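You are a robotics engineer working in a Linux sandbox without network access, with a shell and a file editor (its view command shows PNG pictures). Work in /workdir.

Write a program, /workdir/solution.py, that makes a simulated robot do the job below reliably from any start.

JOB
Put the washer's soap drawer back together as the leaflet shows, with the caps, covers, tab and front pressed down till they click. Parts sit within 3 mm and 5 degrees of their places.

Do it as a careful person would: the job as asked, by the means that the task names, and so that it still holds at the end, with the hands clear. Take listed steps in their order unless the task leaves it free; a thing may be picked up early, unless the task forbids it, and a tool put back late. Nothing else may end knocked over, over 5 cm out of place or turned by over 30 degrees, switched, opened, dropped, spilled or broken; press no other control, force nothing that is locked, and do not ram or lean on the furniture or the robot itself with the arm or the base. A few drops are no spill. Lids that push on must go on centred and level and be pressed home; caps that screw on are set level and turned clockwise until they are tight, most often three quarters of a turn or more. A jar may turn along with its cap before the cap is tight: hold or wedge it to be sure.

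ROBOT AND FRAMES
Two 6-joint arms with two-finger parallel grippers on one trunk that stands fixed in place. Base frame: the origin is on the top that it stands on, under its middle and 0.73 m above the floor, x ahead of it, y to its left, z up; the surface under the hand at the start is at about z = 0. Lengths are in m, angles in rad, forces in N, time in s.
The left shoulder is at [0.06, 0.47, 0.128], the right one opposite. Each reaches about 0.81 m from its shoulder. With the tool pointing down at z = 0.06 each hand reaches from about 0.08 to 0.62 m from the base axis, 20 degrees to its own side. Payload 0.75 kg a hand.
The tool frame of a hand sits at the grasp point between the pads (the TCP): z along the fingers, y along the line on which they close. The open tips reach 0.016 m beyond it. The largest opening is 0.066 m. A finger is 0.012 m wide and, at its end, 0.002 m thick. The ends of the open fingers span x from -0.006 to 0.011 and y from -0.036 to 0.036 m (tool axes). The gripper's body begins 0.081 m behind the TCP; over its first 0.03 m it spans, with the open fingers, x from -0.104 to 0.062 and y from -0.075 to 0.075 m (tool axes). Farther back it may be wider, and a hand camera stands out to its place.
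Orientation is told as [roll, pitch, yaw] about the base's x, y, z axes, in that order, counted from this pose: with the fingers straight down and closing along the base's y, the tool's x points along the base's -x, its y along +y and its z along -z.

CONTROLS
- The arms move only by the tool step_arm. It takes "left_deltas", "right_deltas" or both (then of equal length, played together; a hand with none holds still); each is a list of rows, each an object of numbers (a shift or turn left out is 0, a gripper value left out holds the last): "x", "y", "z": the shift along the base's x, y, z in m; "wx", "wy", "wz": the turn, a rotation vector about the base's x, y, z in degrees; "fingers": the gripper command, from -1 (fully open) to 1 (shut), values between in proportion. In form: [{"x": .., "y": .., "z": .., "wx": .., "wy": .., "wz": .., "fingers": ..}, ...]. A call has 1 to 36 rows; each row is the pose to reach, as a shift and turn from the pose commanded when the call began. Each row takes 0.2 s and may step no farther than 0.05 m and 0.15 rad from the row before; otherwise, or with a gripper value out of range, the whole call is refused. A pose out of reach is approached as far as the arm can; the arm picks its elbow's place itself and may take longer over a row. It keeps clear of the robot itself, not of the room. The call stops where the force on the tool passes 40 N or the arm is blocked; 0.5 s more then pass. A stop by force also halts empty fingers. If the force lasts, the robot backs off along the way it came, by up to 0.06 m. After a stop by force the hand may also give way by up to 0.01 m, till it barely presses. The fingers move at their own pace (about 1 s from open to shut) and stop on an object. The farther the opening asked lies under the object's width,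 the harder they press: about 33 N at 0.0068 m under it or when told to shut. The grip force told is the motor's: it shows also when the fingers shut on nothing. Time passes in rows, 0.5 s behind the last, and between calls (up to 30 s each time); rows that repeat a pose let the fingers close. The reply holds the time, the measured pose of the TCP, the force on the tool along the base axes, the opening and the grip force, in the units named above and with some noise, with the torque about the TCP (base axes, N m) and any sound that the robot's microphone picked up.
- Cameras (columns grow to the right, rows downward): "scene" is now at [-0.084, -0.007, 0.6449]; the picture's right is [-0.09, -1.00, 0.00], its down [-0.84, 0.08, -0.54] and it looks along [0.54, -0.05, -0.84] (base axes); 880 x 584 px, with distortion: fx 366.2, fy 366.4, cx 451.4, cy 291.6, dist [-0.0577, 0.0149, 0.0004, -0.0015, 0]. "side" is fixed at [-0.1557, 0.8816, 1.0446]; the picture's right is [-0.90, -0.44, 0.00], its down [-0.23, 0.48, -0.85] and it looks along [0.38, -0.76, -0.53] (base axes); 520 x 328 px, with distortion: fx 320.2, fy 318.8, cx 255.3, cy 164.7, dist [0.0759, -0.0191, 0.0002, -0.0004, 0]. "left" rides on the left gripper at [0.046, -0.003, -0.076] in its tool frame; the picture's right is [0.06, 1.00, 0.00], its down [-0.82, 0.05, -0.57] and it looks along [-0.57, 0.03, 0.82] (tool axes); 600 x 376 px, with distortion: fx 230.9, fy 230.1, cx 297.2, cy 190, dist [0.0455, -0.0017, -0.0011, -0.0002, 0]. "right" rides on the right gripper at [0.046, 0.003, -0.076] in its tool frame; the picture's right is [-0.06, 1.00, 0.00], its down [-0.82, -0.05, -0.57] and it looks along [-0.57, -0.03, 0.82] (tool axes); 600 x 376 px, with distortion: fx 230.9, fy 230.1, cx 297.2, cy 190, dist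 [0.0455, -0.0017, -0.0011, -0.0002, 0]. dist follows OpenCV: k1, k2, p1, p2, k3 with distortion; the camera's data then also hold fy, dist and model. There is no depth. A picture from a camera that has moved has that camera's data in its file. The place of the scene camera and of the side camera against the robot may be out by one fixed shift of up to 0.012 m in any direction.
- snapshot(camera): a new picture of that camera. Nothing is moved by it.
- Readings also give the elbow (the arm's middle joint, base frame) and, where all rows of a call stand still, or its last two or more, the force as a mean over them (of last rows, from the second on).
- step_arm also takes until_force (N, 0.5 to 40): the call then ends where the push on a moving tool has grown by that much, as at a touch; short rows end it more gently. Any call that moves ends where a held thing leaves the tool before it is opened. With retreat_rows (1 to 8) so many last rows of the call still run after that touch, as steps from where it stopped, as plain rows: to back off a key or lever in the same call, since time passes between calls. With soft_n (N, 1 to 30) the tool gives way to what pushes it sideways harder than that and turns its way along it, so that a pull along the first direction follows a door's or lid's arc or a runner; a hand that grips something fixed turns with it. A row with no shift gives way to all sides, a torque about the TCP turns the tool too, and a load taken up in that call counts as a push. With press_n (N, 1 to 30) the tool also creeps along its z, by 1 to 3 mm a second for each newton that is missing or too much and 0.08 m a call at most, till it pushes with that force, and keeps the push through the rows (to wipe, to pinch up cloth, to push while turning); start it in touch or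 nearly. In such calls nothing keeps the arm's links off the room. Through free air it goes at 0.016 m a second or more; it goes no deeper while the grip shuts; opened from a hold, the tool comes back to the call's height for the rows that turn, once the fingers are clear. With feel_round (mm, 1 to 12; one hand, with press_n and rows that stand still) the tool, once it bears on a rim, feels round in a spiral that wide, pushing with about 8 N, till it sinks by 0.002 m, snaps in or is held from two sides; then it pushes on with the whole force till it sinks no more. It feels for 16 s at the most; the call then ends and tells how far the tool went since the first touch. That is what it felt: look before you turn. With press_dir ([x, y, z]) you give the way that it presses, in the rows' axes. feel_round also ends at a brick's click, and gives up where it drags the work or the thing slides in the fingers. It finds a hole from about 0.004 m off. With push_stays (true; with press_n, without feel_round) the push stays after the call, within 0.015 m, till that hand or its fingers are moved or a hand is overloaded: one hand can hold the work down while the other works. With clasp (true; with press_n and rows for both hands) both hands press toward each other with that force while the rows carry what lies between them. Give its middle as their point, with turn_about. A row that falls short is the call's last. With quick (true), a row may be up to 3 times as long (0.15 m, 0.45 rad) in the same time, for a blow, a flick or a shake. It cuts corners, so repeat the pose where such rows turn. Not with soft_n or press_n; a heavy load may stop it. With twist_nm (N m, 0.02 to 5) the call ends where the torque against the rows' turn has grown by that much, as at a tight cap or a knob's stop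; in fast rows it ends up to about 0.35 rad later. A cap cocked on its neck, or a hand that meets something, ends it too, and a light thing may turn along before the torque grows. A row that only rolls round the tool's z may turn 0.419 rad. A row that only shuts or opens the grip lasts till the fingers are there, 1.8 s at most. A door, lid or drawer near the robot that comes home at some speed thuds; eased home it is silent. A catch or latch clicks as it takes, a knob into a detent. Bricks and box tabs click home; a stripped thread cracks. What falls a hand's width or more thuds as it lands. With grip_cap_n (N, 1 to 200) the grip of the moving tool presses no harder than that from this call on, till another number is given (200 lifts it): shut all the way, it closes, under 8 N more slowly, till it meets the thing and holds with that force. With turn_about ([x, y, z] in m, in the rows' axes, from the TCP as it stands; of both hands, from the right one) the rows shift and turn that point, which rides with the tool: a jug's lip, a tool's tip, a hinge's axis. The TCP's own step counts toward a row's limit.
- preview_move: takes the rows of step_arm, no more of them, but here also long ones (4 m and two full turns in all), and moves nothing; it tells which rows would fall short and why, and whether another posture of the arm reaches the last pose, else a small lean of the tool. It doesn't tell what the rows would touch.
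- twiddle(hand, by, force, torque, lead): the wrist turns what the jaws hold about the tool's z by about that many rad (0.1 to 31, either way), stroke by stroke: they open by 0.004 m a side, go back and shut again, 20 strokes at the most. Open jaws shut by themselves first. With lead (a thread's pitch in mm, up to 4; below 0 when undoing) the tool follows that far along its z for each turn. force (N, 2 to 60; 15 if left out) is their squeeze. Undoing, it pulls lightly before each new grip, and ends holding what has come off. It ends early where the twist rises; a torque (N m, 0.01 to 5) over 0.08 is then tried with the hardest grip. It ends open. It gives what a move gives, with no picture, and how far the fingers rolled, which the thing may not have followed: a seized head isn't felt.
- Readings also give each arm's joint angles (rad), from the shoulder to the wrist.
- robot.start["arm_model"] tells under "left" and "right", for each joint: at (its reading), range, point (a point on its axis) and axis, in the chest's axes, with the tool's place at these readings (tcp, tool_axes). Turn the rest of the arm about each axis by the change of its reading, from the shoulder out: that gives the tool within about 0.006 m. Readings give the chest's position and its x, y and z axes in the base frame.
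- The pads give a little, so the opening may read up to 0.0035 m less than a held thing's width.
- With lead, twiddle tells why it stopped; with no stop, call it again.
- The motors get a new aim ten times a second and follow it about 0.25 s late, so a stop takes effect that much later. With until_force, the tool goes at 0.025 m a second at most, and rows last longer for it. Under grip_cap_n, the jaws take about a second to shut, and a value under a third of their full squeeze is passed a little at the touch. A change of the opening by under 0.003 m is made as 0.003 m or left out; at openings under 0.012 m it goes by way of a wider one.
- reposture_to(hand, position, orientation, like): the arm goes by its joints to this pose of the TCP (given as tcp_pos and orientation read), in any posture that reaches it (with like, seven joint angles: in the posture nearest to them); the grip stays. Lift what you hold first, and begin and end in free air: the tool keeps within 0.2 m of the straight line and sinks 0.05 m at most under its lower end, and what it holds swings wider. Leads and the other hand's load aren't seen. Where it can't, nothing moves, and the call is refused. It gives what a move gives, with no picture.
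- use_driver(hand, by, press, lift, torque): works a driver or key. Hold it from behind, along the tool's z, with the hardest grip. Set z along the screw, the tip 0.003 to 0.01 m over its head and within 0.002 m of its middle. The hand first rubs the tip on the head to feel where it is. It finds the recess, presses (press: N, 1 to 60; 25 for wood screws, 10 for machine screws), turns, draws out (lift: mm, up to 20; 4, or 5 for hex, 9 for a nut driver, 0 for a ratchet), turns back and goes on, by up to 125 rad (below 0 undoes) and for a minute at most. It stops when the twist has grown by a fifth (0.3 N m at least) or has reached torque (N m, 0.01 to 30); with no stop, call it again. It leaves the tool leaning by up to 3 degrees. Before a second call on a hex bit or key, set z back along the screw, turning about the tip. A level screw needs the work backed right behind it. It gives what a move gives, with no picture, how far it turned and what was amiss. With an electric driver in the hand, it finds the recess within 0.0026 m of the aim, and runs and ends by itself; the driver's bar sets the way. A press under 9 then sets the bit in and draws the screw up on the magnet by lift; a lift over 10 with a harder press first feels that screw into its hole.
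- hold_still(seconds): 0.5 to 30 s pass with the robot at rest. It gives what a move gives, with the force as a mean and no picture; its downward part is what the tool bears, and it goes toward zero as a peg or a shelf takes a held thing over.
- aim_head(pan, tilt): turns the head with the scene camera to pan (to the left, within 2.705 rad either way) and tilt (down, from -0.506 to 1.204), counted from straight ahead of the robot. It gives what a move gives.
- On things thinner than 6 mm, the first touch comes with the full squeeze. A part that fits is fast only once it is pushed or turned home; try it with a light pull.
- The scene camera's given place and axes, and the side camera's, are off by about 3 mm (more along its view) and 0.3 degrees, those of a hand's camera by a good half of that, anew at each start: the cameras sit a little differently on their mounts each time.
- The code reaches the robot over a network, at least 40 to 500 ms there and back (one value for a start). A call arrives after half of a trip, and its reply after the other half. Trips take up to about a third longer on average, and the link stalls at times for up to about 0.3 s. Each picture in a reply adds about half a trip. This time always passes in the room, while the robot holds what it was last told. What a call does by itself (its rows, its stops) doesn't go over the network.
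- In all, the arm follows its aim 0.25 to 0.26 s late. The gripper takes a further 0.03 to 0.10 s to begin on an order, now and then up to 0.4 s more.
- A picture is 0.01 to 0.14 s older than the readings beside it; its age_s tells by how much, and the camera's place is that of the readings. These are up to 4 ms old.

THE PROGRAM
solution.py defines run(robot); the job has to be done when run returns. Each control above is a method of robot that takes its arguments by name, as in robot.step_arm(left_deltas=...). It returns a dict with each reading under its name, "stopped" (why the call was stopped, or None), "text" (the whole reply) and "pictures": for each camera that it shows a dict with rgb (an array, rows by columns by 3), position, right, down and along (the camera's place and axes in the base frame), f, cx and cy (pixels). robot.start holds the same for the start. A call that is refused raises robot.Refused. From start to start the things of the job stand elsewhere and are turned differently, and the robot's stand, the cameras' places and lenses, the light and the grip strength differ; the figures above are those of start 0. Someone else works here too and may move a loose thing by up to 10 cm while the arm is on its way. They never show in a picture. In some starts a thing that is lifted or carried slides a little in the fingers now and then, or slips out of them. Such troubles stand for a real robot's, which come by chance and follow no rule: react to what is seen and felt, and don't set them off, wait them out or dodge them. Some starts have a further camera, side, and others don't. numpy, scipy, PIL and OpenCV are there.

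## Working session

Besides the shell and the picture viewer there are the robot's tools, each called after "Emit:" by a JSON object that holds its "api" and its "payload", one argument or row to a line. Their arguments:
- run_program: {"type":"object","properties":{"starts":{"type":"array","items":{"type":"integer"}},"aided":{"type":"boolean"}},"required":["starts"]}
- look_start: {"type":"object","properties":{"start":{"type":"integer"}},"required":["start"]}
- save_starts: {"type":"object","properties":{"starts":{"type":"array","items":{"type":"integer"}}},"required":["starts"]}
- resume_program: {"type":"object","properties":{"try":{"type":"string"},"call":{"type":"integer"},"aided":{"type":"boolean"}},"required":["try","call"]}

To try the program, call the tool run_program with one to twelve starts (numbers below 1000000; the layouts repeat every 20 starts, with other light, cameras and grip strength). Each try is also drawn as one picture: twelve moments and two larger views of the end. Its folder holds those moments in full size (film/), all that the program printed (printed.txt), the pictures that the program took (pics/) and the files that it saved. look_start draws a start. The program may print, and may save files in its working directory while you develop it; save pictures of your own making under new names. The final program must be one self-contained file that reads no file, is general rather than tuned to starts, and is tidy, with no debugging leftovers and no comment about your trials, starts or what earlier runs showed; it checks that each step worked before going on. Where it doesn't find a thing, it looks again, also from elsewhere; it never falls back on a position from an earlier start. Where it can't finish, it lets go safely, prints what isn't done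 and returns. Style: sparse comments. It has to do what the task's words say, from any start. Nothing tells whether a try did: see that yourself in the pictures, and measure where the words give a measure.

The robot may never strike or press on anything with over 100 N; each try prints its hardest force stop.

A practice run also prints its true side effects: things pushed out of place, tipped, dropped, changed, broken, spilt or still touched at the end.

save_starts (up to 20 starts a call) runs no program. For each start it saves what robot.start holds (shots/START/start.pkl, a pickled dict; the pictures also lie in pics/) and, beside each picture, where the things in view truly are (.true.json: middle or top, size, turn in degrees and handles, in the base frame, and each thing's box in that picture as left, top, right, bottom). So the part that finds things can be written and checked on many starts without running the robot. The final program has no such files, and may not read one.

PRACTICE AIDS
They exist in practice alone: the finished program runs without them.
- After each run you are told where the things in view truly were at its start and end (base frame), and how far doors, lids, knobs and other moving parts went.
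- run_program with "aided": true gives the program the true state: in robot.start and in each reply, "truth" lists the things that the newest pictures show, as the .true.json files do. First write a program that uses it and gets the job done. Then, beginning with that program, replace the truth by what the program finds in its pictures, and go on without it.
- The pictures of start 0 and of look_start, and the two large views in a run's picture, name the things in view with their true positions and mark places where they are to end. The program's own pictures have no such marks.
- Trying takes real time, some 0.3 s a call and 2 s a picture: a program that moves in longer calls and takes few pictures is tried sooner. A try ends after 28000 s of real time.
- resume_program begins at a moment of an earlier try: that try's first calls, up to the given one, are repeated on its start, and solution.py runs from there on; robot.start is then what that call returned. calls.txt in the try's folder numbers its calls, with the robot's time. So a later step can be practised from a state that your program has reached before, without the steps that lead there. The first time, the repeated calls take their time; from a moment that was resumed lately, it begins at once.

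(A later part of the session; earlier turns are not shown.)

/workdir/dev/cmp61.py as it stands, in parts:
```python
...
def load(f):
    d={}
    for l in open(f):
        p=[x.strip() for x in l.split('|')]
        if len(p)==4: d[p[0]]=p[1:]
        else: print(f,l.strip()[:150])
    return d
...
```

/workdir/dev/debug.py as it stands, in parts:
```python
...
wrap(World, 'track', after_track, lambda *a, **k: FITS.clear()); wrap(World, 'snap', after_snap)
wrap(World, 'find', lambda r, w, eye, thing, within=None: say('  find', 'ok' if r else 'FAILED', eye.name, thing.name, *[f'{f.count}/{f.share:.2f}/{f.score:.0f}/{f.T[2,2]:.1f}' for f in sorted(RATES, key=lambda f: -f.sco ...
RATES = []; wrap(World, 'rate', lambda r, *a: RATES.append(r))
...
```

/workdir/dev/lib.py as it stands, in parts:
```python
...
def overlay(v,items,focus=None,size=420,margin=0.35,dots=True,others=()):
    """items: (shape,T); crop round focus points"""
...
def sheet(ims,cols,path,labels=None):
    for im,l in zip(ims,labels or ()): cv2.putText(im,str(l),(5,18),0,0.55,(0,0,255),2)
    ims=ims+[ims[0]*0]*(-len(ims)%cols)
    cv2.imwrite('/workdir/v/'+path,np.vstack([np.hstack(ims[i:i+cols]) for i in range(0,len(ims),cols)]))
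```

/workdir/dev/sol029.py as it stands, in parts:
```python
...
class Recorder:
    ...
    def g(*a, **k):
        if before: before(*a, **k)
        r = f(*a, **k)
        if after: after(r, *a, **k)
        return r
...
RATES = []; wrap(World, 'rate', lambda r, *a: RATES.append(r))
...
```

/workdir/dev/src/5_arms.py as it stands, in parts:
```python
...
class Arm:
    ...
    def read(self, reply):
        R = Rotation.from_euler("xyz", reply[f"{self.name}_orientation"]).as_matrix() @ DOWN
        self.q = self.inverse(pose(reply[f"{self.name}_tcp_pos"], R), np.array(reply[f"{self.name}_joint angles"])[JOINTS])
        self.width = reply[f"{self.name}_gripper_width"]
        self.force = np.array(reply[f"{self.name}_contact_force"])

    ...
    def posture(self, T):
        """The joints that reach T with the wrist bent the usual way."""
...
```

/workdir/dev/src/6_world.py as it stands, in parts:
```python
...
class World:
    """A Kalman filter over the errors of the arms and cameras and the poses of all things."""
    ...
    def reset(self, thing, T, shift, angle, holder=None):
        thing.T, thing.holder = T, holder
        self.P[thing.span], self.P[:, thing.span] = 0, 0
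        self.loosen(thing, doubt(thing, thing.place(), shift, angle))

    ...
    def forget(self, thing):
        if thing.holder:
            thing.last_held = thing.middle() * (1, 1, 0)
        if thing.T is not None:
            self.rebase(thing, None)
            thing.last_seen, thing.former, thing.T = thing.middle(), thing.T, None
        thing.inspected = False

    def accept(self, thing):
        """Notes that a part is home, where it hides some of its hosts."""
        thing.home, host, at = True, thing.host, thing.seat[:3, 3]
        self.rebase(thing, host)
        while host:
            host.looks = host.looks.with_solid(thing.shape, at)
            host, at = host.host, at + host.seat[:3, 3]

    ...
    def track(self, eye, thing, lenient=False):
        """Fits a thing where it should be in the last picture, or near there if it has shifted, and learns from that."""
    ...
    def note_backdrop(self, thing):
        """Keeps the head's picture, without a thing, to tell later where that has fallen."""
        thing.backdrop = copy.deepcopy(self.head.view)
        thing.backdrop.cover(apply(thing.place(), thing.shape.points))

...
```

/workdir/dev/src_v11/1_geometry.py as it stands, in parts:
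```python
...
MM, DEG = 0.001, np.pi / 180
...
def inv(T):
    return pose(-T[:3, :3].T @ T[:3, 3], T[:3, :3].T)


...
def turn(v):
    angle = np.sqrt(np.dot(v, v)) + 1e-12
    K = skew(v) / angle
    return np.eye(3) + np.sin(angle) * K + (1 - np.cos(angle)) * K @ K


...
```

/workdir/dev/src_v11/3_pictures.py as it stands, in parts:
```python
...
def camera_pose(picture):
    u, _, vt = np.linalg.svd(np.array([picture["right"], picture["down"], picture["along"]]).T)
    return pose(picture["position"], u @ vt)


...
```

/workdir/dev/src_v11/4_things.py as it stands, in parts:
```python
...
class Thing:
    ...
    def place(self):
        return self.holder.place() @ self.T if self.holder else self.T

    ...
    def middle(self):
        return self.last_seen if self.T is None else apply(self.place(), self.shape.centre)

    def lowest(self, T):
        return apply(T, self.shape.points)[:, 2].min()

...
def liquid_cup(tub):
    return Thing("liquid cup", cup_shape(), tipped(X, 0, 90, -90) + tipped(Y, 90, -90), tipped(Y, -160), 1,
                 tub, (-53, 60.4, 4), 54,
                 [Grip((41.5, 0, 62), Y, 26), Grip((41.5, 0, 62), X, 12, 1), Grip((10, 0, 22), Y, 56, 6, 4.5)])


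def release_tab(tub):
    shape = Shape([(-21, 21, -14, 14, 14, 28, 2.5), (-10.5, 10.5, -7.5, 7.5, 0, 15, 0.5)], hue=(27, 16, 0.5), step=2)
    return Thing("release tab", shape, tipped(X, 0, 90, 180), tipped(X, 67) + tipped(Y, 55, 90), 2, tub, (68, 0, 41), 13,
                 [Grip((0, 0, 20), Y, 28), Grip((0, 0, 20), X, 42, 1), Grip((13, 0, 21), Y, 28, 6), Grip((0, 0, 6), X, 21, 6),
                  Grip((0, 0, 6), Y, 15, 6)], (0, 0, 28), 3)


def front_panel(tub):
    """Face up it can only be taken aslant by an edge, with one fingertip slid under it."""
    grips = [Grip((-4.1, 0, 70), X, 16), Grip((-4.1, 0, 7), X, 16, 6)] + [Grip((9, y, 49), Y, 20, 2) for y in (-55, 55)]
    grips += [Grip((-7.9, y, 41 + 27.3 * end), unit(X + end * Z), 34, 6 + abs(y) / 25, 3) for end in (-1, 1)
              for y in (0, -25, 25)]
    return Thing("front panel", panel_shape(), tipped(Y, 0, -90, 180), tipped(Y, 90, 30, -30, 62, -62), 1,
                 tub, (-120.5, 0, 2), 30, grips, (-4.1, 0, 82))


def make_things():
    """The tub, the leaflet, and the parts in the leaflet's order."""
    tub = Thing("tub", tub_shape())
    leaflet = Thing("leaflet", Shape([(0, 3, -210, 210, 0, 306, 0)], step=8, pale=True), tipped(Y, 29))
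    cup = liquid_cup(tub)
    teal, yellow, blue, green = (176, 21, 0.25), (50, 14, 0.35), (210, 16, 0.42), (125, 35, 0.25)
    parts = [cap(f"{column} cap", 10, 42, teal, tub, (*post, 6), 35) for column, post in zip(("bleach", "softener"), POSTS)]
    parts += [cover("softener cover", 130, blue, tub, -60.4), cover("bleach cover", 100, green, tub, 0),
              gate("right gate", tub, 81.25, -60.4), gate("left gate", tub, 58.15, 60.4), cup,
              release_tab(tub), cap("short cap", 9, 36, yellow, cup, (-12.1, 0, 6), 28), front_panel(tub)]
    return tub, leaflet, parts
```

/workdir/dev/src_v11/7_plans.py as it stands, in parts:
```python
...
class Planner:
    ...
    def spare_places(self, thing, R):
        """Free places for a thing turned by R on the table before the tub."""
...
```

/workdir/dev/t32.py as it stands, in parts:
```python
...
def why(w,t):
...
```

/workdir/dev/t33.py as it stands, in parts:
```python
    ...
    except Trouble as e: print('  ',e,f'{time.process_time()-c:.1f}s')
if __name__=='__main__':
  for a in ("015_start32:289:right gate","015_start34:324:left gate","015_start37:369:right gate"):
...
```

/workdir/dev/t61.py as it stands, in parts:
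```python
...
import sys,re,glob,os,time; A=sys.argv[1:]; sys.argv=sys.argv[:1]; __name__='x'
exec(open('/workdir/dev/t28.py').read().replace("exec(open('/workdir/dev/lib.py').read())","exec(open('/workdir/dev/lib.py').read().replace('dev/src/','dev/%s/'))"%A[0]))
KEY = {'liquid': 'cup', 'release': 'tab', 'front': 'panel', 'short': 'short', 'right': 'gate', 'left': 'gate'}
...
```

```bash
cd /workdir; cat dev/src/3_pictures.py; cat dev/drop.py dev/x37.py dev/lib.py
```

```text
# ---------------------------------------------------------------- pictures

def camera_pose(picture):
    u, _, vt = np.linalg.svd(np.array([picture["right"], picture["down"], picture["along"]]).T)
    return pose(picture["position"], u @ vt)


class View:
    """A picture taken from pose T; free marks the pixels that the hands do not cover."""

    def __init__(self, picture, T, balance=1.0):
        self.T = T
        self.image = cv2.GaussianBlur(np.float32(picture["rgb"] * balance), (0, 0), 0.6)
        self.f = np.array([picture["f"], picture.get("fy", picture["f"])])
        self.c = np.array([picture["cx"], picture["cy"]])
        self.dist = np.array(picture.get("dist", [0] * 5), float)
        self.free = np.zeros(self.image.shape[:2], np.uint8)
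        self.free[4:-4, 4:-4] = 1

    def project(self, P):
        """The pixels of points given in the camera's axes."""
        z = np.maximum(P[..., 2], 0.005)
        x, y = P[..., 0] / z, P[..., 1] / z
        k1, k2, p1, p2, _ = self.dist.tolist()
        r = np.minimum(x * x + y * y, 3.0)
        k = 1 + r * (k1 + k2 * r) + 2 * (p1 * y + p2 * x)
        return np.stack([x * k + p2 * r, y * k + p1 * r], -1) * self.f + self.c

    def pixels(self, P):
        return self.project(apply(inv(self.T), P))

    def on_plane(self, uv, z):
        K = np.array([[self.f[0], 0, self.c[0]], [0, self.f[1], self.c[1]], [0, 0, 1]])
        xy = cv2.undistortPoints(np.array(uv, float).reshape(-1, 1, 2), K, self.dist).reshape(-1, 2)
        d = np.c_[xy, np.ones(len(xy))] @ self.T[:3, :3].T
        return self.T[:3, 3] + d * ((z - self.T[2, 3]) / np.minimum(d[:, 2], -1e-3))[:, None]

    def index(self, uv):
        h, w = self.free.shape
        return np.clip(uv[..., 1] + 0.5, 0, h - 1).astype(int), np.clip(uv[..., 0] + 0.5, 0, w - 1).astype(int)

    def sees(self, uv):
        return self.free[self.index(uv)] > 0

    def sample(self, uv):
        uv = np.float32(uv)
        return cv2.remap(self.image, uv[..., 0], uv[..., 1], cv2.INTER_LINEAR, borderMode=cv2.BORDER_REPLICATE)

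    def cover(self, P):
        """Takes the hull of the points P out of use."""
        P = apply(inv(self.T), P)
        if (P[:, 2] > 0.01).sum() > 2:
            hull = cv2.convexHull(np.int32(np.clip(self.project(P[P[:, 2] > 0.01]), -5000, 5000)))
            cv2.fillConvexPoly(self.free, hull, 0)
            cv2.polylines(self.free, [hull], True, 0, 6)


def colour_match(rgb, shape):
    """How well colours suit a shape, from 0 to 1."""
    hsv = cv2.cvtColor(np.ascontiguousarray(rgb, np.float32), cv2.COLOR_RGB2HSV)
    if not shape.hue:
        return np.clip((shape.tint - hsv[..., 1]) / 0.1, 0, 1)
    angle, width, least = shape.hue
    off = abs((hsv[..., 0] - angle + 180) % 360 - 180)
    return np.clip((width - off) / 10 + 0.5, 0, 1) * np.clip((hsv[..., 1] - least) / 0.12 + 0.5, 0, 1)


def edge_candidates(view, shape, uv, n, outline, top, reach, most=5):
    """Places and strengths of the likeliest edges along each normal n."""
    s = np.arange(-reach - 3, reach + 3.01, 0.5)
    line, side = uv[:, None] + s[:, None] * n[:, None], n[:, None, ::-1] * (1, -1)
    c = (view.sample(line) + view.sample(line + side) + view.sample(line - side)) / 3
    step = c[:, 7:-5] - c[:, 5:-7]
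    g = norm(step) / np.sqrt(3)
    w = g / (g + 4 + 0.05 * c[:, 6:-6].mean(2))
    m = colour_match(c, shape)
    if shape.hue:
        inner, outer = np.maximum(m[:, 2:-10], m[:, :-12]), np.minimum(m[:, 10:-2], m[:, 12:])
        w *= inner * np.where(outline[:, None], 1 - 0.75 * outer, 0.7 * outer)
    else:
        w *= m[:, 3:-9] * np.where(shape.pale & top[:, None] & (step.sum(2) > 0), 0.25, 1)
    a, b, e = g[:, :-2], g[:, 1:-1], g[:, 2:]
    w = w[:, 1:-1] * ((b > a) & (b >= e))
    at = s[7:-7] + 0.25 * (a - e) / np.minimum(a - 2 * b + e, -1e-6)
    best = np.argsort(-w, axis=1)[:, :most]
    at, w = np.take_along_axis(at, best, 1), np.take_along_axis(w, best, 1)
    at = np.where(w > 0, at, 0)
    return at, w ** 2 * view.sees(uv[:, None] + at[..., None] * n[:, None])


def distinct(uv, gap):
    """Picks one of each group of points that fall together in a picture."""
    return np.sort(np.unique(np.round(uv / gap) @ (1, 1e5), return_index=True)[1])


def trace(view, shape, T, others=(), thin=1, gap=0):
    """A shape's visible edge points: pixels, normals, outline and top flags, and how they move with its pose."""
    C = inv(view.T) @ T
    Q, D, N, outline, top = shape.contour(inv(C)[:3, 3], thin)
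    P = apply(C, Q)
    uv = view.project(P)
    ok = view.sees(uv) & (P[:, 2] > 0.02)
    for other, place in others:
        O = inv(place) @ view.T
        ok[ok] = ~other.hides(O[:3, 3], apply(O, P[ok] * 0.98), 0.7 * MM)
    if gap:
        ok = np.flatnonzero(ok)[distinct(uv[ok], gap)]
    Q, D, N, outline, top, P, uv = (a[ok] for a in (Q, D, N, outline, top, P, uv))
    G = np.stack([view.project(P + 1e-5 * axis) - uv for axis in C[:3, :3].T], 2) / 1e-5
    n = unit(np.einsum("nij,nj->ni", G, D))[:, ::-1] * (1, -1)
    J = np.einsum("ni,nij->nj", n, G)
    sign = np.sign((J * N).sum(1))[:, None]
    return uv, n * sign, outline, top, np.c_[J * sign, np.cross(Q, J * sign), outline | top]


def settle(J, at, w, info, offset, d, widths):
    """Soft assignment of edges under a shrinking window, from several seeds d at once."""
    JJ = (J[:, :, None] * J[:, None]).reshape(len(J), -1)
    for width in widths:
        r = np.float32(at - (d @ J.T)[..., None])
        p = w * np.exp(r * r * np.float32(-0.5 / width ** 2))
        total = p.sum(2)
        scale = 0.15 / width ** 2 / (total + 0.08)
        H = ((total * scale) @ JJ).reshape(-1, *info.shape) + info
        d = d + np.linalg.solve(H, (((p * r).sum(2) * scale) @ J - (d + offset) @ info)[..., None])[..., 0]
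    support = 0.15 * np.log1p(total / 0.08).sum(1)
    return d, support, support - 0.5 * ((d + offset) @ info * (d + offset)).sum(1), H


class Fit:
    """A pose with its covariance, how many edge points should show, the share of them found, and their support."""

    def __init__(self, T, cov=None, count=0, share=0.0, support=0.0, score=-np.inf):
        self.T, self.cov, self.count, self.share, self.support, self.score = T, cov, count, share, support, score
        self.level = False


def fit(view, shape, T0, cov, others=(), gap=0):
    """The pose near T0 (covariance cov, in its own axes) at which a shape best suits the picture.

    A seventh unknown lets all edges swell or shrink with the camera's blur.
    """
    cov = block_diag(cov, 0.3 ** 2)
    info, best, starts = np.linalg.inv(cov), Fit(T0), [T0]
    uv, n, outline, top, J = trace(view, shape, T0, others, 1 + len(shape.edges) // 700, gap)
    if len(J) < 8:
        return best
    reach = int(min(40, 3 * np.sqrt(np.percentile((J @ cov * J).sum(1), 80))))
    if reach > 5:
        at, w = edge_candidates(view, shape, uv, n, outline, top, reach)
        d = np.random.default_rng(0).normal(size=(20 + 2 * reach, 7)) @ np.linalg.cholesky(cov).T
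        d *= np.minimum(1, 0.8 * reach / np.percentile(abs(d @ J.T), 80, axis=1))[:, None]
        d[0] = 0
        d, _, score, _ = settle(J, at, w, info, 0, d, np.repeat([min(5, reach / 3), min(4, reach / 3), 2.5, 2, 1.5, 1.2], 2))
        picks = []
        for e in d[np.argsort(-score)]:
            if len(picks) < 3 and all(np.sqrt(np.mean((J @ (e - p)) ** 2)) > 1.5 for p in picks):
                picks.append(e)
        starts = [T0 @ twist(e) for e in picks]
    for T in starts:
        for span, widths in ((6, [2.5, 2, 2, 1.5, 1.5, 1, 1]), (3, [1, 1, 0.7, 0.7, 0.7])):
            uv, n, outline, top, J = trace(view, shape, T, others, 1, gap)
            if len(J) < 8:
                break
            at, w = edge_candidates(view, shape, uv, n, outline, top, span)
            d, support, score, H = settle(J, at, w, info, np.r_[twist_of(inv(T0) @ T), 0], np.zeros((1, 7)), widths)
            T = T @ twist(d[0])
        else:
            found = ((abs(at - (J @ d[0])[:, None]) < 1.0) & (w > 0.1)).any(1)
            share = found[outline].sum() / max(outline.sum(), 8) if shape.hue else found.mean()
            if score[0] > best.score:
                best = Fit(T, np.linalg.inv(H[0])[:6, :6], len(found), share, support[0], score[0])
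    return best


def edge_maps(view, shape, slack):
    """For eight directions, how strong an edge lies near each pixel."""
    image = colour_match(view.image, shape)[..., None] * 100 if shape.hue else view.image
    gx, gy = (cv2.Sobel(image, cv2.CV_32F, *d).reshape(image.shape) / 4 for d in ((1, 0), (0, 1)))
    xx, yy, xy = (gx * gx).mean(2), (gy * gy).mean(2), (gx * gy).mean(2)
    g, direction = np.sqrt(xx + yy), np.arctan2(2 * xy, xx - yy)
    strength = g / (g + (40 if shape.hue else 6 + 0.08 * image.mean(2))) * view.free
    maps = [cv2.dilate(strength * np.float32(np.cos(direction - k * np.pi / 4).clip(0) ** 2), np.ones((3, 3)))
            for k in range(8)]
    return np.array([cv2.GaussianBlur(m, (0, 0), slack) for m in maps])


def spots_at(view, pixels, height, cell, allowed):
    """The places of a grid at a height that show at the pixels and are allowed."""
    spots = view.on_plane(pixels, height) if len(pixels) else np.zeros((0, 3))
    spots = np.unique(np.round(spots[allowed(spots), :2] / cell), axis=0) * cell
    return np.c_[spots, np.full(len(spots), height)]


def patches(spots, size):
    number = np.unique(np.floor(spots / size), axis=0, return_inverse=True)[1].ravel()
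    return [spots[number == k] for k in range(number.max() + 1)]


def template(view, shape, R, spot, most):
    """Edge points of a shape with its middle at a spot, about that, and their directions (of eight) in the picture.

    R is a turn, or several that differ by a roll about the line of sight.
    """
    first, thin = R.reshape(-1, 3, 3)[0], 1 + len(shape.edges) // most
    Q, D, _, outline, _ = shape.contour((view.T[:3, 3] - spot) @ first + shape.centre, thin)
    Q, D = (a[outline] if shape.hue else a for a in (Q - shape.centre, D))
    keep = distinct(view.pixels(spot + Q @ first.T), thin * shape.step * view.f[0] / norm(view.T[:3, 3] - spot))
    Q, D = (a[keep] @ R.swapaxes(-1, -2) for a in (Q, D))
    along = view.pixels(spot + Q + MM * D) - view.pixels(spot + Q)
    return Q, np.round(np.arctan2(along[..., 0], -along[..., 1]) / (np.pi / 8)).astype(int) % 8


def best_apart(shape, found, gap, most):
    """The best of the (score, pose) pairs that lie a gap apart."""
    picks, probes = [], shape.centre + (np.eye(3) - 1 / 3) * shape.size * (1 if len(shape.boxes) else Z)
    for _, T in sorted(found, key=lambda f: -f[0]):
        if all(norm(apply(T, probes) - apply(other, probes)).max() > gap for other in picks):
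            picks.append(T)
            if len(picks) == most:
                break
    return picks


def body_pixels(view, shape):
    """Where a shape's middle may show."""
    body = np.uint8(shape.covered | (colour_match(view.image, shape) > 0.5)) & view.free
    return np.argwhere(cv2.erode(body, np.ones((3, 3))))[:, ::-1]


def search(view, shape, rests, level, allowed, most):
    """Likely poses of a shape that rests on a level in one of the given turns, where allowed(points) lets it."""
    pixels, cell = body_pixels(view, shape), np.clip(max(shape.size) / 35, 0.003, 0.008)
    found, maps = [], None
    for rest in rests:
        spots = spots_at(view, pixels, np.ptp(shape.points @ rest[2]) / 2 + level, cell, allowed)
        if not len(spots):
            continue
        far = norm(spots.mean(0) - view.T[:3, 3])
        if maps is None:
            maps = edge_maps(view, shape, 0.5 * cell * view.f[0] / far)
        radius = np.hypot(*((shape.points - shape.centre) @ rest[:2].T).T).max()
        yaws = np.linspace(0, 2 * np.pi, int(np.clip(np.pi * radius / cell, 16, 72)), endpoint=False)
        for yaw, here in itertools.product(yaws, patches(spots, 0.33 * far)):
            R = turn(yaw * Z) @ rest
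            Q, bins = template(view, shape, R, here.mean(0), 250)
            for thin, keep in ((1 + len(Q) // 32, 24), (1, 2)):
                at = view.index(view.pixels(here[:, None] + Q[::thin]))
                n = at[0].shape[1] + 1
                score = maps[(bins[::thin], *at)].sum(1) / np.sqrt(n * (view.free[at].sum(1) + 0.3 * n))
                order = np.argsort(-score)[:keep]
                here, score = here[order], score[order]
            found += [(s, pose(spot - R @ shape.centre, R)) for s, spot in zip(score, here)]
    return best_apart(shape, found, 2.5 * cell, most)


def search_anyhow(view, shape, allowed):
    """Likely poses of a shape that may be tipped in any way."""
    eye, pixels, cell = view.T[:3, 3], body_pixels(view, shape), np.clip(max(shape.size) / 25, 0.003, 0.006)
    rise = 0.012 + 0.05 * eye[2]
    spots = np.vstack([spots_at(view, pixels, height, cell, allowed) for height in np.arange(0.01 + rise / 3, 0.1, rise)])
    if not len(spots):
        return []
    far, (rows, columns), found = norm(spots.mean(0) - eye), view.free.shape, []
    maps = edge_maps(view, shape, 0.6 * cell * view.f[0] / far)
    angles = np.linspace(0, 2 * np.pi, int(2 * max(shape.size) / cell) + 8, endpoint=False)
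    z, a = np.linspace(-1, 1, 401)[1::2], np.arange(200) * 2.39996
    tips = [righting(up, Z) for up in np.c_[np.sqrt(1 - z * z) * np.cos(a), np.sqrt(1 - z * z) * np.sin(a), z]]
    for here in patches(spots, (0.3 * far, 0.3 * far, rise)):
        middle = here.mean(0)
        rolls = np.array([righting(Z, eye - middle) @ turn(angle * Z) for angle in angles])
        shifts = np.int32(np.round(view.pixels(here) - view.pixels(middle)) @ (1, columns))
        for tip in tips:
            R = rolls @ tip
            Q, bins = template(view, shape, R, middle, 200)
            row, column = view.index(view.pixels(middle + Q))
            at = np.int32((bins * rows + row) * columns + column)
            score = maps.take(at[..., None] + shifts, mode="clip").sum(1) / (at.shape[1] + 1) ** 0.75
            k, s = np.unravel_index(score.argmax(), score.shape)
            turned = righting(eye - middle, eye - here[s]) @ R[k]
            found.append((score[k, s], pose(here[s] - turned @ shape.centre, turned)))
    return best_apart(shape, found, 2.5 * cell, 120)


# dev: let parts fall at a random point of a carry
DROP = dict(names=set(), rng=None)
_follow = Arm.follow
def follow(arm, poses, width=None):
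    t = arm.held
    if t and t.name in DROP['names'] and len(poses) > 8 and DROP["rng"].random() < 0.95:
        DROP['names'].discard(t.name)
        _follow(arm, poses[:1 + int(len(poses) * DROP['rng'].uniform(*DROP.get("span", (0.2, 1.05))))], width)
        say('NOTE DROP', t.name, t.middle() * 1000)
        arm.set_fingers(arm.width + 0.008); arm.set_fingers(0); arm.slipped = True
        raise Trouble('dropped')
    _follow(arm, poses, width)
Arm.follow = follow
def with_drops(job, k=4):
    DROP['rng'] = rng = np.random.default_rng(int(abs(job.arms[0].q.sum()) * 1e7) % 2 ** 31)
    DROP['names'] = set(rng.choice([t.name for t in job.world.parts], k, replace=False))
    only(job, ['cap', 'cover', 'gate', 'cup', 'tab', 'panel'])
SHIFT = dict(name=None)
_insert = Job.insert
def insert(job, thing, move):
    if thing.name == SHIFT['name']:
        SHIFT['name'] = None; rng = DROP['rng']; a = rng.uniform(0, 2 * np.pi)
        d = rng.uniform(0.02, 0.05) * np.array([np.cos(a), np.sin(a), 0])
        say('NOTE SHIFT belief of tub', d * 1000); job.tub.T = shifted(job.tub.T, d)
        move = job.planner.plan(thing)
        if not move.seats: return job.set_down(thing, move)
    _insert(job, thing, move)
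Job.insert = insert
def main(job):
    DROP['span'] = (0.03, 0.9)
    SHIFT['name'] = job.world.parts[int(abs(job.arms[1].q.sum()) * 1e7) % 10].name
    with_drops(job, 3)
# load current program + helpers to replay logged views
import sys,pickle,glob,json,os
exec(''.join(open(f).read() for f in sorted(glob.glob('/workdir/dev/src/[1-9]_*.py'))))
from PIL import Image
np.set_printoptions(precision=2,suppress=True,linewidth=200)
def things():
    tub,leaf,steps=make_things()[:3]
    return {t.name:t for t in [tub,leaf]+list(steps)}
class Run:
    def __init__(s,name):
        s.dir='/workdir/runs/'+name; s.L=pickle.load(open(s.dir+'/log.pkl','rb')); s.calls=s.L['calls']
        files=sorted((f for f in glob.glob(s.dir+'/pics/*.png') if not os.path.basename(f).startswith('000')),key=lambda f:int(os.path.basename(f).split('_')[0]))
        s.pic={}; k=0
        for i,c in enumerate(s.calls):
            for cam in c[2].get('pictures') or {}:
                assert cam in files[k],(i,cam,files[k]); s.pic[i+1]=(files[k],c[2]['pictures'][cam],cam); k+=1
    def rec(s,call): return [v for v in s.L['views'] if v['call']==call][-1]
    def view(s,call):
        f,p,cam=s.pic[call]; r=s.rec(call); rgb=np.array(Image.open(f).convert('RGB'))
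        v=View(dict(p,rgb=rgb),r['T'],1.0 if r['balance'] is None else r['balance']); v.rgb=rgb; v.cam=cam
        for name,T,w in r['hands']:
            for solid in hand_solids(w)[:4 if name==cam else None]: v.cover(apply(T,solid))
        v.places=r['places']; return v
def overlay(v,items,focus=None,size=420,margin=0.35,dots=True,others=()):
    """items: (shape,T); crop round focus points"""
    uv=v.pixels(focus if focus is not None else apply(items[0][1],items[0][0].points)); lo,hi=uv.min(0),uv.max(0); c=(lo+hi)/2; h=max(hi-lo)*(0.5+margin); k=size/(2*h)
    M=np.array([[k,0,-k*(c[0]-h)],[0,k,-k*(c[1]-h)]]); im=cv2.warpAffine(v.rgb[...,::-1].copy(),M,(size,size),flags=cv2.INTER_CUBIC)
    for shape,T in items if dots else ():
        uv,n,o,t,J=trace(v,shape,T,[i for i in list(items)+list(others) if i[1] is not T])
        if not len(uv): continue
        at,w=edge_candidates(v,shape,uv,n,o,t,3); hit=((abs(at)<1)&(w>0.1)).any(1)
        for p,g in zip(uv@M[:,:2].T+M[:,2],hit): cv2.circle(im,(int(p[0]*16),int(p[1]*16)),18,(0,255,0) if g else (0,0,255),-1,cv2.LINE_AA,4)
    return im if v.cam=='scene' else cv2.rotate(im,cv2.ROTATE_180)
def sheet(ims,cols,path,labels=None):
    for im,l in zip(ims,labels or ()): cv2.putText(im,str(l),(5,18),0,0.55,(0,0,255),2)
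    ims=ims+[ims[0]*0]*(-len(ims)%cols)
    cv2.imwrite('/workdir/v/'+path,np.vstack([np.hstack(ims[i:i+cols]) for i in range(0,len(ims),cols)]))
```

```bash
cd /workdir; cat runs/036_start125/pics/394_left.json | head -c 900; echo; cat > dev/t70.py <<'E'
# offline: feed a final try's pictures to the filter
exec(open('/workdir/dev/lib.py').read())
import time
D='/workdir/runs/036_start125/pics/'
class F:
    start=pickle.load(open('/workdir/shots/125/start.pkl','rb')); nxt=None
    @classmethod
    def snapshot(c,camera):
        p=json.load(open(D+c.nxt+'.json')); p['rgb']=np.array(Image.open(D+c.nxt+'.png').convert('RGB')); c.rgb=p['rgb']
        return {'pictures':{camera:p}}
w=World(F); eyes={'scene':w.head,'left':w.arms[0],'right':w.arms[1]}
_rate=World.rate; RATES=[]
def rate(*a): r=_rate(*a); RATES.append(r); return r
World.rate=rate
def snap(n):
    F.nxt=n; e=eyes[n.split('_')[1]]
    for a in w.arms:
        if a is not e: a.q=a.posture(a.rest)
        elif True:
            p=json.load(open(D+n+'.json')); a.q=a.posture(camera_pose(p)@inv(a.mount))
    v=w.snap(e); v.rgb=F.rgb; v.cam=e.name; return e
def show(t): return f'{t.name} at {t.middle()*1000} up {t.place()[2]} low {t.lowest(t.place())*1000:.1f}' if t.T is not None else t.name+' none'
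def find(e,t,within=9):
    RATES.clear(); c=time.process_time(); ok=w.find(e,t,within)
    print('  find',e.name,ok,show(t),*[f'{f.count}/{f.share:.2f}/{f.score:.0f}/{f.T[2,2]:.1f}' for f in sorted(RATES,key=lambda f:-f.score)[:4]],f'cpu {time.process_time()-c:.0f}',flush=True)
snap('005_scene'); w.find(w.head,w.tub); w.find(w.head,w.leaflet)
for n in '008_left 010_left 013_left 017_right 020_right 023_right'.split(): print(n,w.track(snap(n),w.tub),w.tub.middle()*1000)
for t in w.parts[:4]: w.reset(t,t.seat,.5,.5,t.host); w.accept(t)
P={t.name:t for t in w.parts}; g=P['right gate']
if __name__=='__main__':
  e=snap('365_scene'); w.note_backdrop(P['right gate']) if False else None; back=copy.deepcopy(w.head.view)
  e=snap('392_scene'); print(w.track(e,w.tub))
  for n in ('liquid cup','release tab','short cap','front panel'): find(e,P[n])
  g.backdrop=back; find(e,g); find(e,P['left gate'])
  ims=[]
  for n in '394_left 403_left 409_left 415_left 422_left 429_left 435_left 439_left 443_left'.split():
    e=snap(n); print(n,'tub',w.track(e,w.tub),w.tub.middle()*1000); w.forget(g); g.last_seen=np.array([.169,.06,.005]); find(e,g,.164)
    if g.T is not None: ims.append(overlay(e.view,[(g.shape,g.place())],size=300))
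  sheet(ims,5,'t70.png')
E
python3 dev/t70.py
```

```text
{"position": [0.1124, 0.0612, 0.1585], "right": [-0.0557, 0.9984, -0.0077], "down": [0.8067, 0.0496, 0.5888], "along": [0.5883, 0.0266, -0.8082], "f": 230.9, "cx": 297.2, "cy": 190.0, "fy": 230.1, "dist": [0.0455, -0.0017, -0.0011, -0.0002, 0], "model": "radial", "age_s": 0.027}
008_left True [329.42 -68.37  29.01]
010_left True [329.3  -67.49  29.  ]
013_left True [325.97 -66.3   29.02]
017_right True [326.25 -66.08  29.02]
020_right True [325.92 -66.42  29.02]
023_right True [324.23 -67.28  29.  ]
True
  find scene True liquid cup at [ 255.89 -270.11   40.94] up [-0.01  0.02  1.    0.  ] low 3.0 132/0.87/19/1.0 135/0.86/17/1.0 125/0.71/6/1.0 103/0.47/1/1.0 cpu 4
  find scene True release tab at [ 227.87 -389.4    19.4 ] up [-0.    0.01  1.    0.01] low 5.3 47/0.93/8/1.0 46/0.93/8/1.0 44/0.92/7/1.0 43/0.92/7/1.0 cpu 0
  find scene True short cap at [238.98 126.06  22.49] up [-0.  0.  1.  0.] low 4.5 32/1.00/10/1.0 32/0.75/2/0.0 33/0.73/2/-0.0 32/0.75/2/0.0 cpu 0
  find scene True front panel at [ 128.44 -231.88   44.44] up [ 0.01 -0.    1.    0.  ] low 3.3 216/0.92/34/1.0 40/0.82/4/1.0 15/1.00/3/1.0 62/0.71/3/1.0 cpu 4
  find scene True right gate at [166.79  58.47   9.75] up [-1.   -0.    0.07  0.01] low 4.8 90/0.93/11/0.1 89/0.92/11/0.1 88/0.92/10/0.1 88/0.91/8/0.1 cpu 1
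  find scene True left gate at [163.23  58.05  18.67] up [-0.97  0.    0.24  0.01] low 8.1 86/0.80/4/0.3 95/0.79/4/0.3 95/0.71/3/0.4 68/0.76/2/-0.2 cpu 1
394_left tub True [324.79 -66.75  28.99]
  find left False right gate none 65/0.76/2/-0.1 80/0.76/2/-0.0 86/0.71/1/-0.2 108/0.69/1/-0.4 cpu 13
403_left tub True [324.79 -66.62  28.98]
  find left False right gate none 80/0.81/4/-0.0 102/0.66/2/-0.1 107/0.75/2/-0.4 57/0.82/2/-0.0 cpu 11
409_left tub True [324.8  -66.49  28.96]
  find left False right gate none 70/0.90/3/-0.4 101/0.68/3/-0.0 95/0.73/2/-0.3 99/0.70/2/-0.1 cpu 11
415_left tub True [324.8  -66.35  28.95]
  find left True right gate at [152.72  54.4   33.27] up [-0.53  0.79 -0.3   0.04] low 5.5 82/0.85/6/-0.1 79/0.77/3/-0.1 101/0.69/3/-0.1 90/0.81/3/-0.1 cpu 12
422_left tub True [324.82 -66.29  28.95]
  find left False right gate none 56/0.87/4/0.0 43/0.95/3/0.1 92/0.77/3/-0.3 101/0.77/2/-0.4 cpu 12
429_left tub True [324.8  -66.24  28.94]
  find left True right gate at [150.94  54.2   35.98] up [ 0.52 -0.8  -0.31  0.05] low 8.1 96/0.76/4/-0.0 100/0.74/3/-0.0 78/0.81/3/-0.3 90/0.79/3/-0.1 cpu 12
435_left tub True [324.76 -66.21  28.94]
  find left False right gate none 84/0.84/4/-0.3 92/0.76/3/-0.3 109/0.70/2/-0.4 106/0.64/2/-0.2 cpu 11
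439_left tub True [324.74 -66.19  28.94]
  find left False right gate none 81/0.83/5/-0.0 57/0.85/4/-0.0 83/0.81/3/-0.3 93/0.76/3/-0.3 cpu 10
443_left tub True [324.74 -66.17  28.94]
  find left False right gate none 73/0.84/4/-0.1 95/0.75/3/-0.0 101/0.79/3/-0.4 86/0.76/3/-0.1 cpu 10
```

```bash
cd /workdir; cat > dev/t71.py <<'E'
__name__='x'
exec(open('/workdir/dev/t70.py').read())
from collections import Counter
exec('def why'+open('/workdir/dev/t32.py').read().split('def why')[1].split("if __name__")[0])
e=snap('310_scene'); back=copy.deepcopy(w.head.view)
e=snap('457_scene'); print(w.track(e,w.tub))
for n in ('liquid cup','release tab','short cap','front panel','left gate'): find(e,P[n])
g.backdrop=back
e=snap('459_right'); print(w.track(e,w.tub)); g.last_seen=np.array([.416,-.276,.01]); find(e,g,.164)
sheet([overlay(e.view,[(g.shape,g.place())],size=400)],1,'t71.png')
print(show(w.leaflet))
pl=Planner(w)
for yaw in range(0,360,45):
    print(yaw,[ (T[:2,3]*1000).round() for T in pl.spare_places(g,turn(yaw*DEG*Z)@g.place()[:3,:3])])
for a in w.arms: a.q=a.posture(a.rest)
why(w,g)
l=P['left gate']; l.top_known=True; why(w,l)
pickle.dump({t.name:t.place() for t in w.things if t.T is not None},open('/tmp/s125.pkl','wb'))
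E
python3 dev/t71.py
```

```text
008_left True [329.42 -68.37  29.01]
010_left True [329.3  -67.49  29.  ]
013_left True [325.97 -66.3   29.02]
017_right True [326.25 -66.08  29.02]
020_right True [325.92 -66.42  29.02]
023_right True [324.23 -67.28  29.  ]
True
  find scene True liquid cup at [ 255.76 -270.16   41.11] up [-0.01  0.01  1.    0.  ] low 3.3 134/0.88/20/1.0 134/0.86/17/1.0 93/0.51/1/1.0 88/0.47/1/1.0 cpu 4
  find scene True release tab at [ 227.91 -389.51   19.29] up [-0.    0.01  1.    0.01] low 5.2 47/0.95/9/1.0 47/0.93/8/1.0 45/0.90/7/1.0 44/0.89/7/1.0 cpu 0
  find scene True short cap at [238.91 126.12  22.52] up [-0.  0.  1.  0.] low 4.5 32/1.00/10/1.0 33/0.79/2/-0.0 33/0.73/2/-0.0 30/0.77/2/0.0 cpu 0
  find scene True front panel at [ 128.57 -232.23   44.04] up [ 0.01 -0.    1.    0.  ] low 2.6 217/0.92/34/1.0 20/1.00/5/1.0 204/0.55/3/1.0 61/0.70/3/1.0 cpu 3
  find scene True left gate at [166.88  58.48   9.54] up [-1.   -0.    0.07  0.01] low 4.6 89/0.93/11/0.1 87/0.89/9/0.1 87/0.91/8/0.1 89/0.91/8/0.1 cpu 1
False
  find right True right gate at [ 414.87 -278.7    14.17] up [ 0.93  0.35 -0.11  0.02] low 0.8 127/0.96/18/-0.1 127/0.96/18/-0.1 127/0.95/18/-0.1 128/0.95/18/-0.1 cpu 14
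leaflet at [549.93 -96.18 132.2 ] up [-0.48 -0.01  0.88 -0.  ] low -5.0
0 [array([111., 230.])]
45 [array([ 95., 208.])]
90 [array([100., 181.])]
135 [array([122., 165.])]
180 [array([149., 170.])]
225 [array([165., 192.])]
270 [array([160., 219.])]
315 [array([138., 235.])]
   [ 0.  0. 42.] [0. 1. 0.] right floor 120
   [ 0.  0. 63.] [0. 1. 0.] right floor 78
   [ 0.  0. 63.] [0. 1. 0.] right leaflet 12
   no hand can bring the right gate from where it is to its place
   [ 0.  0. 42.] [0. 1. 0.] left floor 36
   [ 0.  0. 42.] [0. 1. 0.] left ok 12
   [ 0.  0. 42.] [0. 1. 0.] left tub,bleach cover 4
   [ 0.  0. 42.] [0. 1. 0.] right floor 44
   [ 0.  0. 42.] [0. 1. 0.] right ok 10
   [ 0.  0. 42.] [0. 1. 0.] right reach 2
   [ 0.  0. 42.] [0. 1. 0.] right tub 4
   [ 0.  0. 42.] [0. 1. 0.] right tub,bleach cover 4
   [ 0.  0. 63.] [0. 1. 0.] left bleach cover 2
   [ 0.  0. 63.] [0. 1. 0.] left floor 10
   [ 0.  0. 63.] [0. 1. 0.] left ok 20
   [ 0.  0. 63.] [0. 1. 0.] left reach 2
   [ 0.  0. 63.] [0. 1. 0.] left tub,softener cover,bleach cover,front panel 2
   [ 0.  0. 63.] [0. 1. 0.] right bleach cover 2
   [ 0.  0. 63.] [0. 1. 0.] right floor 26
   [ 0.  0. 63.] [0. 1. 0.] right ok 28
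   [ 0.  0. 63.] [0. 1. 0.] right tub 4
   [ 0.  0. 63.] [0. 1. 0.] right tub,bleach cover 4
   [ 0.  0. 63.] [0. 1. 0.] right tub,softener cover,bleach cover,front panel 6
  plan left False [ 0.  0. 63.] [0. 1. 0.] lean 2 -> 2 up 0.1
```

```bash
cd /workdir; grep -n "def hides" -A22 dev/src/2_shapes.py; grep -n "def righting" -A8 dev/src/1_geometry.py; cat dev/ed.py dev/t61.py dev/cmp61.py dev/t38.py dev/x36.py; ls /tmp/*.txt; nproc
```

```text
63:    def hides(self, eye, P, grow):
64-        """Which of the points P lie behind the shape, seen from eye."""
65-        d = P - eye
66-        d = np.where(abs(d) < 1e-9, 1e-9, d)
67-        g = grow - self.boxes[:, 6:] * 0.3 * (grow < 0)
68-        t0, t1 = (self.boxes[:, 0:6:2] - g - eye) / d[:, None], (self.boxes[:, 1:6:2] + g - eye) / d[:, None]
69-        near, far = np.minimum(t0, t1).max(2), np.maximum(t0, t1).min(2)
70-        hit = ((near < far) & (near < 1) & (far > 0)).any(1)
71-        for x, y, r, z0, z1, bevel in self.rods:
72-            g = grow - bevel * 0.3 * (grow < 0)
73-            e = eye[:2] - (x, y)
74-            a, b = (d[:, :2] ** 2).sum(1), d[:, :2] @ e
75-            root = b * b - a * (e @ e - (r + g) ** 2)
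76-            s = np.sqrt(np.maximum(root, 0))
77-            t0, t1 = (z0 - g - eye[2]) / d[:, 2], (z1 + g - eye[2]) / d[:, 2]
78-            near, far = np.maximum((-b - s) / a, np.minimum(t0, t1)), np.minimum((s - b) / a, np.maximum(t0, t1))
79-            hit |= (root > 0) & (near < far) & (near < 1) & (far > 0)
80-        return hit
81-
82-    def contour(self, eye, thin=1):
83-        """The edge points seen from eye, their directions and outward normals, and which are outline or top."""
84-        if self.hull and unit(eye - self.centre)[2] < 0.1:
85-            return self.hull.contour(eye, thin)
94:def righting(a, b):
95-    """The least turn that takes direction a to direction b."""
96-    return turn(unit(np.cross(a, b)) * angle_between(a, b))
97-
98-
99-def variances(shift, angle):
100-    return np.diag(np.r_[np.ones(3) * shift * MM, np.ones(3) * angle * DEG] ** 2)
101-
102-
def sub(f,a,b):
    p=f'/workdir/dev/src/{f}'; s=open(p).read(); assert s.count(a)==1,(f,s.count(a),a); open(p,'w').write(s.replace(a,b))
def span(f,a,b,new):
    """replace from the start of a up to (not including) b"""
    p=f'/workdir/dev/src/{f}'; s=open(p).read(); assert s.count(a)==1,(f,s.count(a),a); i=s.index(a); j=s.index(b,i+1); open(p,'w').write(s[:i]+new+s[j:])
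# regression of find after drops: t61.py SRCDIR part nparts [name filter] -> one line per case
import sys,re,glob,os,time; A=sys.argv[1:]; sys.argv=sys.argv[:1]; __name__='x'
exec(open('/workdir/dev/t28.py').read().replace("exec(open('/workdir/dev/lib.py').read())","exec(open('/workdir/dev/lib.py').read().replace('dev/src/','dev/%s/'))"%A[0]))
KEY = {'liquid': 'cup', 'release': 'tab', 'front': 'panel', 'short': 'short', 'right': 'gate', 'left': 'gate'}
def cmp(t,tr):
    c=[x for x in tr if KEY.get(t.name.split()[0],'long' if 'cap' in t.name else t.name) in x['name']]
    if t.T is None or not c: return 'NONE' if c else 'notruth'
    x=min(c,key=lambda x:norm(t.middle()-x['centre'])); e=norm(t.middle()-x['centre']); tilt=np.degrees(np.arccos(np.clip(t.T[2,2],-1,1))); tt=x.get('tilt',0)
    if t.round: tilt=min(tilt,180-tilt); tt=min(tt,180-tt)
    return f'{e*1000:.0f} {tilt:.0f} {tt}'
cases=[]
for d in sorted(sum((glob.glob(f'/workdir/runs/{r}_start*') for r in ('018','020','028','029')),[])):
    if not os.path.exists(d+'/log.pkl'): continue
    scene=None; pick=None; want=None
    for l in open(d+'/debug.txt'):
        m=re.match(r'\[(\d+) \d+s\] +(.*)',l)
        if not m: continue
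        c,s=int(m[1]),m[2]
        if s.startswith('track scene'): scene=c
        if s.startswith('PICK'): pick=(s[5:],scene); want=None
        if pick and (s.startswith('NOTE DROP') or 'left the tool' in s): want=[os.path.basename(d),*pick]
        m=re.match(r'find \w+ (scene|left|right) (\w+ \w+)',s)
        if m and want and m[2]==want[1]:
            if m[1]=='scene' and len(want)==3: want.append(c)
            elif m[1]!='scene' and len(want)==4: cases.append(want+[c]); want=None
for run,name,before,hc,c in [x for x in cases if len(A)<4 or re.search(A[3],x[0]+x[1])][int(A[1])::int(A[2])]:
    try:
        R=Run(run); w0=world(R,before); w=world(R,hc); t0=time.process_time()
        for v in (w0,w):
            for p in v.parts:
                if p.T is not None and p.name!=name and p.is_seated(p.place()): v.accept(p)
        t=[t for t in w.parts if t.name==name][0]; told=[t for t in w0.parts if t.name==name][0]
        if hasattr(w0.head,'backdrop'): w0.note_backdrop(); t.backdrop=w0.head.backdrop
        else: w0.note_backdrop(told); t.backdrop=told.backdrop
        w.forget(t); t.former=None; w.find(w.head,t); a=cmp(t,R.calls[hc-1][2]['truth'])
        w.tub.T=R.rec(c)['places']['tub']; eye=hand(w,R,c); w.forget(t); t.last_seen=eye.view.on_plane(eye.view.c,0.02)[0]
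        w.find(eye,t,0.2+0.4*max(t.shape.size)); b=cmp(t,R.calls[c-1][2]['truth'])
        print(run,hc,name,'|',a,'|',b,'|',f'{time.process_time()-t0:.0f}',flush=True)
    except Exception as e: print(run,hc,name,'ERR',repr(e),flush=True)
print('done',len(cases))
import sys
def load(f):
    d={}
    for l in open(f):
        p=[x.strip() for x in l.split('|')]
        if len(p)==4: d[p[0]]=p[1:]
        else: print(f,l.strip()[:150])
    return d
def ok(s,lim,tl):
    if s=='notruth': return None
    if s=='NONE': return False
    e,a,b=map(float,s.split()); return e<lim and abs(a-b)<tl
D=[load(f) for f in sys.argv[1:]]; keys=[k for k in D[0] if all(k in d for d in D)]
for f,d in zip(sys.argv[1:],D): print(f,len(keys),'head bad',sum(ok(d[k][0],45,999) is False for k in keys),'hand bad',sum(ok(d[k][1],12,12) is False for k in keys),'cpu',sum(int(d[k][2]) for k in keys))
for k in keys:
    if any(ok(d[k][0],45,999) is False or ok(d[k][1],12,12) is False for d in D): print(k,*[f'  [{d[k][0]} / {d[k][1]}]' for d in D])
# regression of find: t38.py PROGRAM(.py or src) head|hand
import sys,pickle,glob,time,json,re,os
A=sys.argv[1:]; sys.argv=sys.argv[:1]; __name__='x'
exec(open('/workdir/dev/t28.py').read())
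if A[0]!='src': exec(open(A[0]).read().split('# ======')[0])
KEY = {'tub': 'tub', 'leaflet': 'leaflet', 'liquid': 'cup', 'release': 'tab', 'front': 'panel', 'short': 'short', 'right': 'gate', 'left': 'gate'}
def cmp(t,tr):
    c=[x for x in tr if KEY.get(t.name.split()[0],'long' if 'cap' in t.name else t.name) in x['name']]
    if t.T is None: return 'NONE'
    x=min(c,key=lambda x:norm(t.middle()-x['centre'])); e=norm(t.middle()-x['centre']); tilt=np.degrees(np.arccos(np.clip(t.T[2,2],-1,1)))
    if t.round: tilt=min(tilt,180-tilt)
    return f'e{e*1000:.0f} tilt {tilt:.0f}/{x.get("tilt",0)}' if (e>(.025 if A[1]=='head' else .012) or abs(tilt-x.get('tilt',0))>8) and t.name!='leaflet' else ''
if A[1]=='head':
  for n in range(20):
    class F:
        start=pickle.load(open(f'/workdir/shots/{n}/start.pkl','rb'))
        def snapshot(camera): return dict(pictures={camera:F.start['pictures'][camera]})
    tr=[x for x in json.load(open(f'/workdir/shots/{n}/pics/000_scene.true.json')).values() if isinstance(x,list)][0]
    w=World(F); h=w.head; w.snap(h); w.find(h,w.tub); w.snap(h)
    for t in sorted(w.things[1:], key=lambda t: (t is not w.leaflet, not t.shape.hue)): w.find(h,t)
    print(n,[(t.name,cmp(t,tr)) for t in w.things if cmp(t,tr)],end='; ',flush=True)
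else:
  for d in sorted(glob.glob(f'/workdir/runs/{A[2]}_start*')):
    R=Run(os.path.basename(d)); out=[]; n=0
    for call,cam,name in re.findall(r'\[(\d+) \d+s\]   find ok (left|right) (\w+ \w+)',open(d+'/debug.txt').read()):
        call=int(call); hc=max(v['call'] for v in R.L['views'] if v['cam']=='scene' and v['call']<call)
        w=world(R,hc); t=[t for t in w.parts if t.name==name][0]; w.tub.T=R.rec(call)['places']['tub']
        for p in w.parts:
            if p is not t and p.T is not None and p.is_seated(p.place()): w.accept(p)
        w.forget(t); w.find(hand(w,R,call),t,0.135+0.4*max(t.shape.size)); r=cmp(t,R.calls[call-1][2]['truth']); n+=1
        if r: out.append((call,name,r))
    print(d[-7:],n,out,end='; ',flush=True)
print('cpu',time.process_time())
def main(job):
    DROP['span'] = (0.03, 0.6)
    with_drops(job, 3)
/tmp/o1.txt
/tmp/o2.txt
/tmp/o3.txt
/tmp/r_v10a.txt
/tmp/r_v11.txt
/tmp/r_v9.txt
/tmp/reg_head.txt
/tmp/reg_head2.txt
/tmp/t38h.txt
2
```

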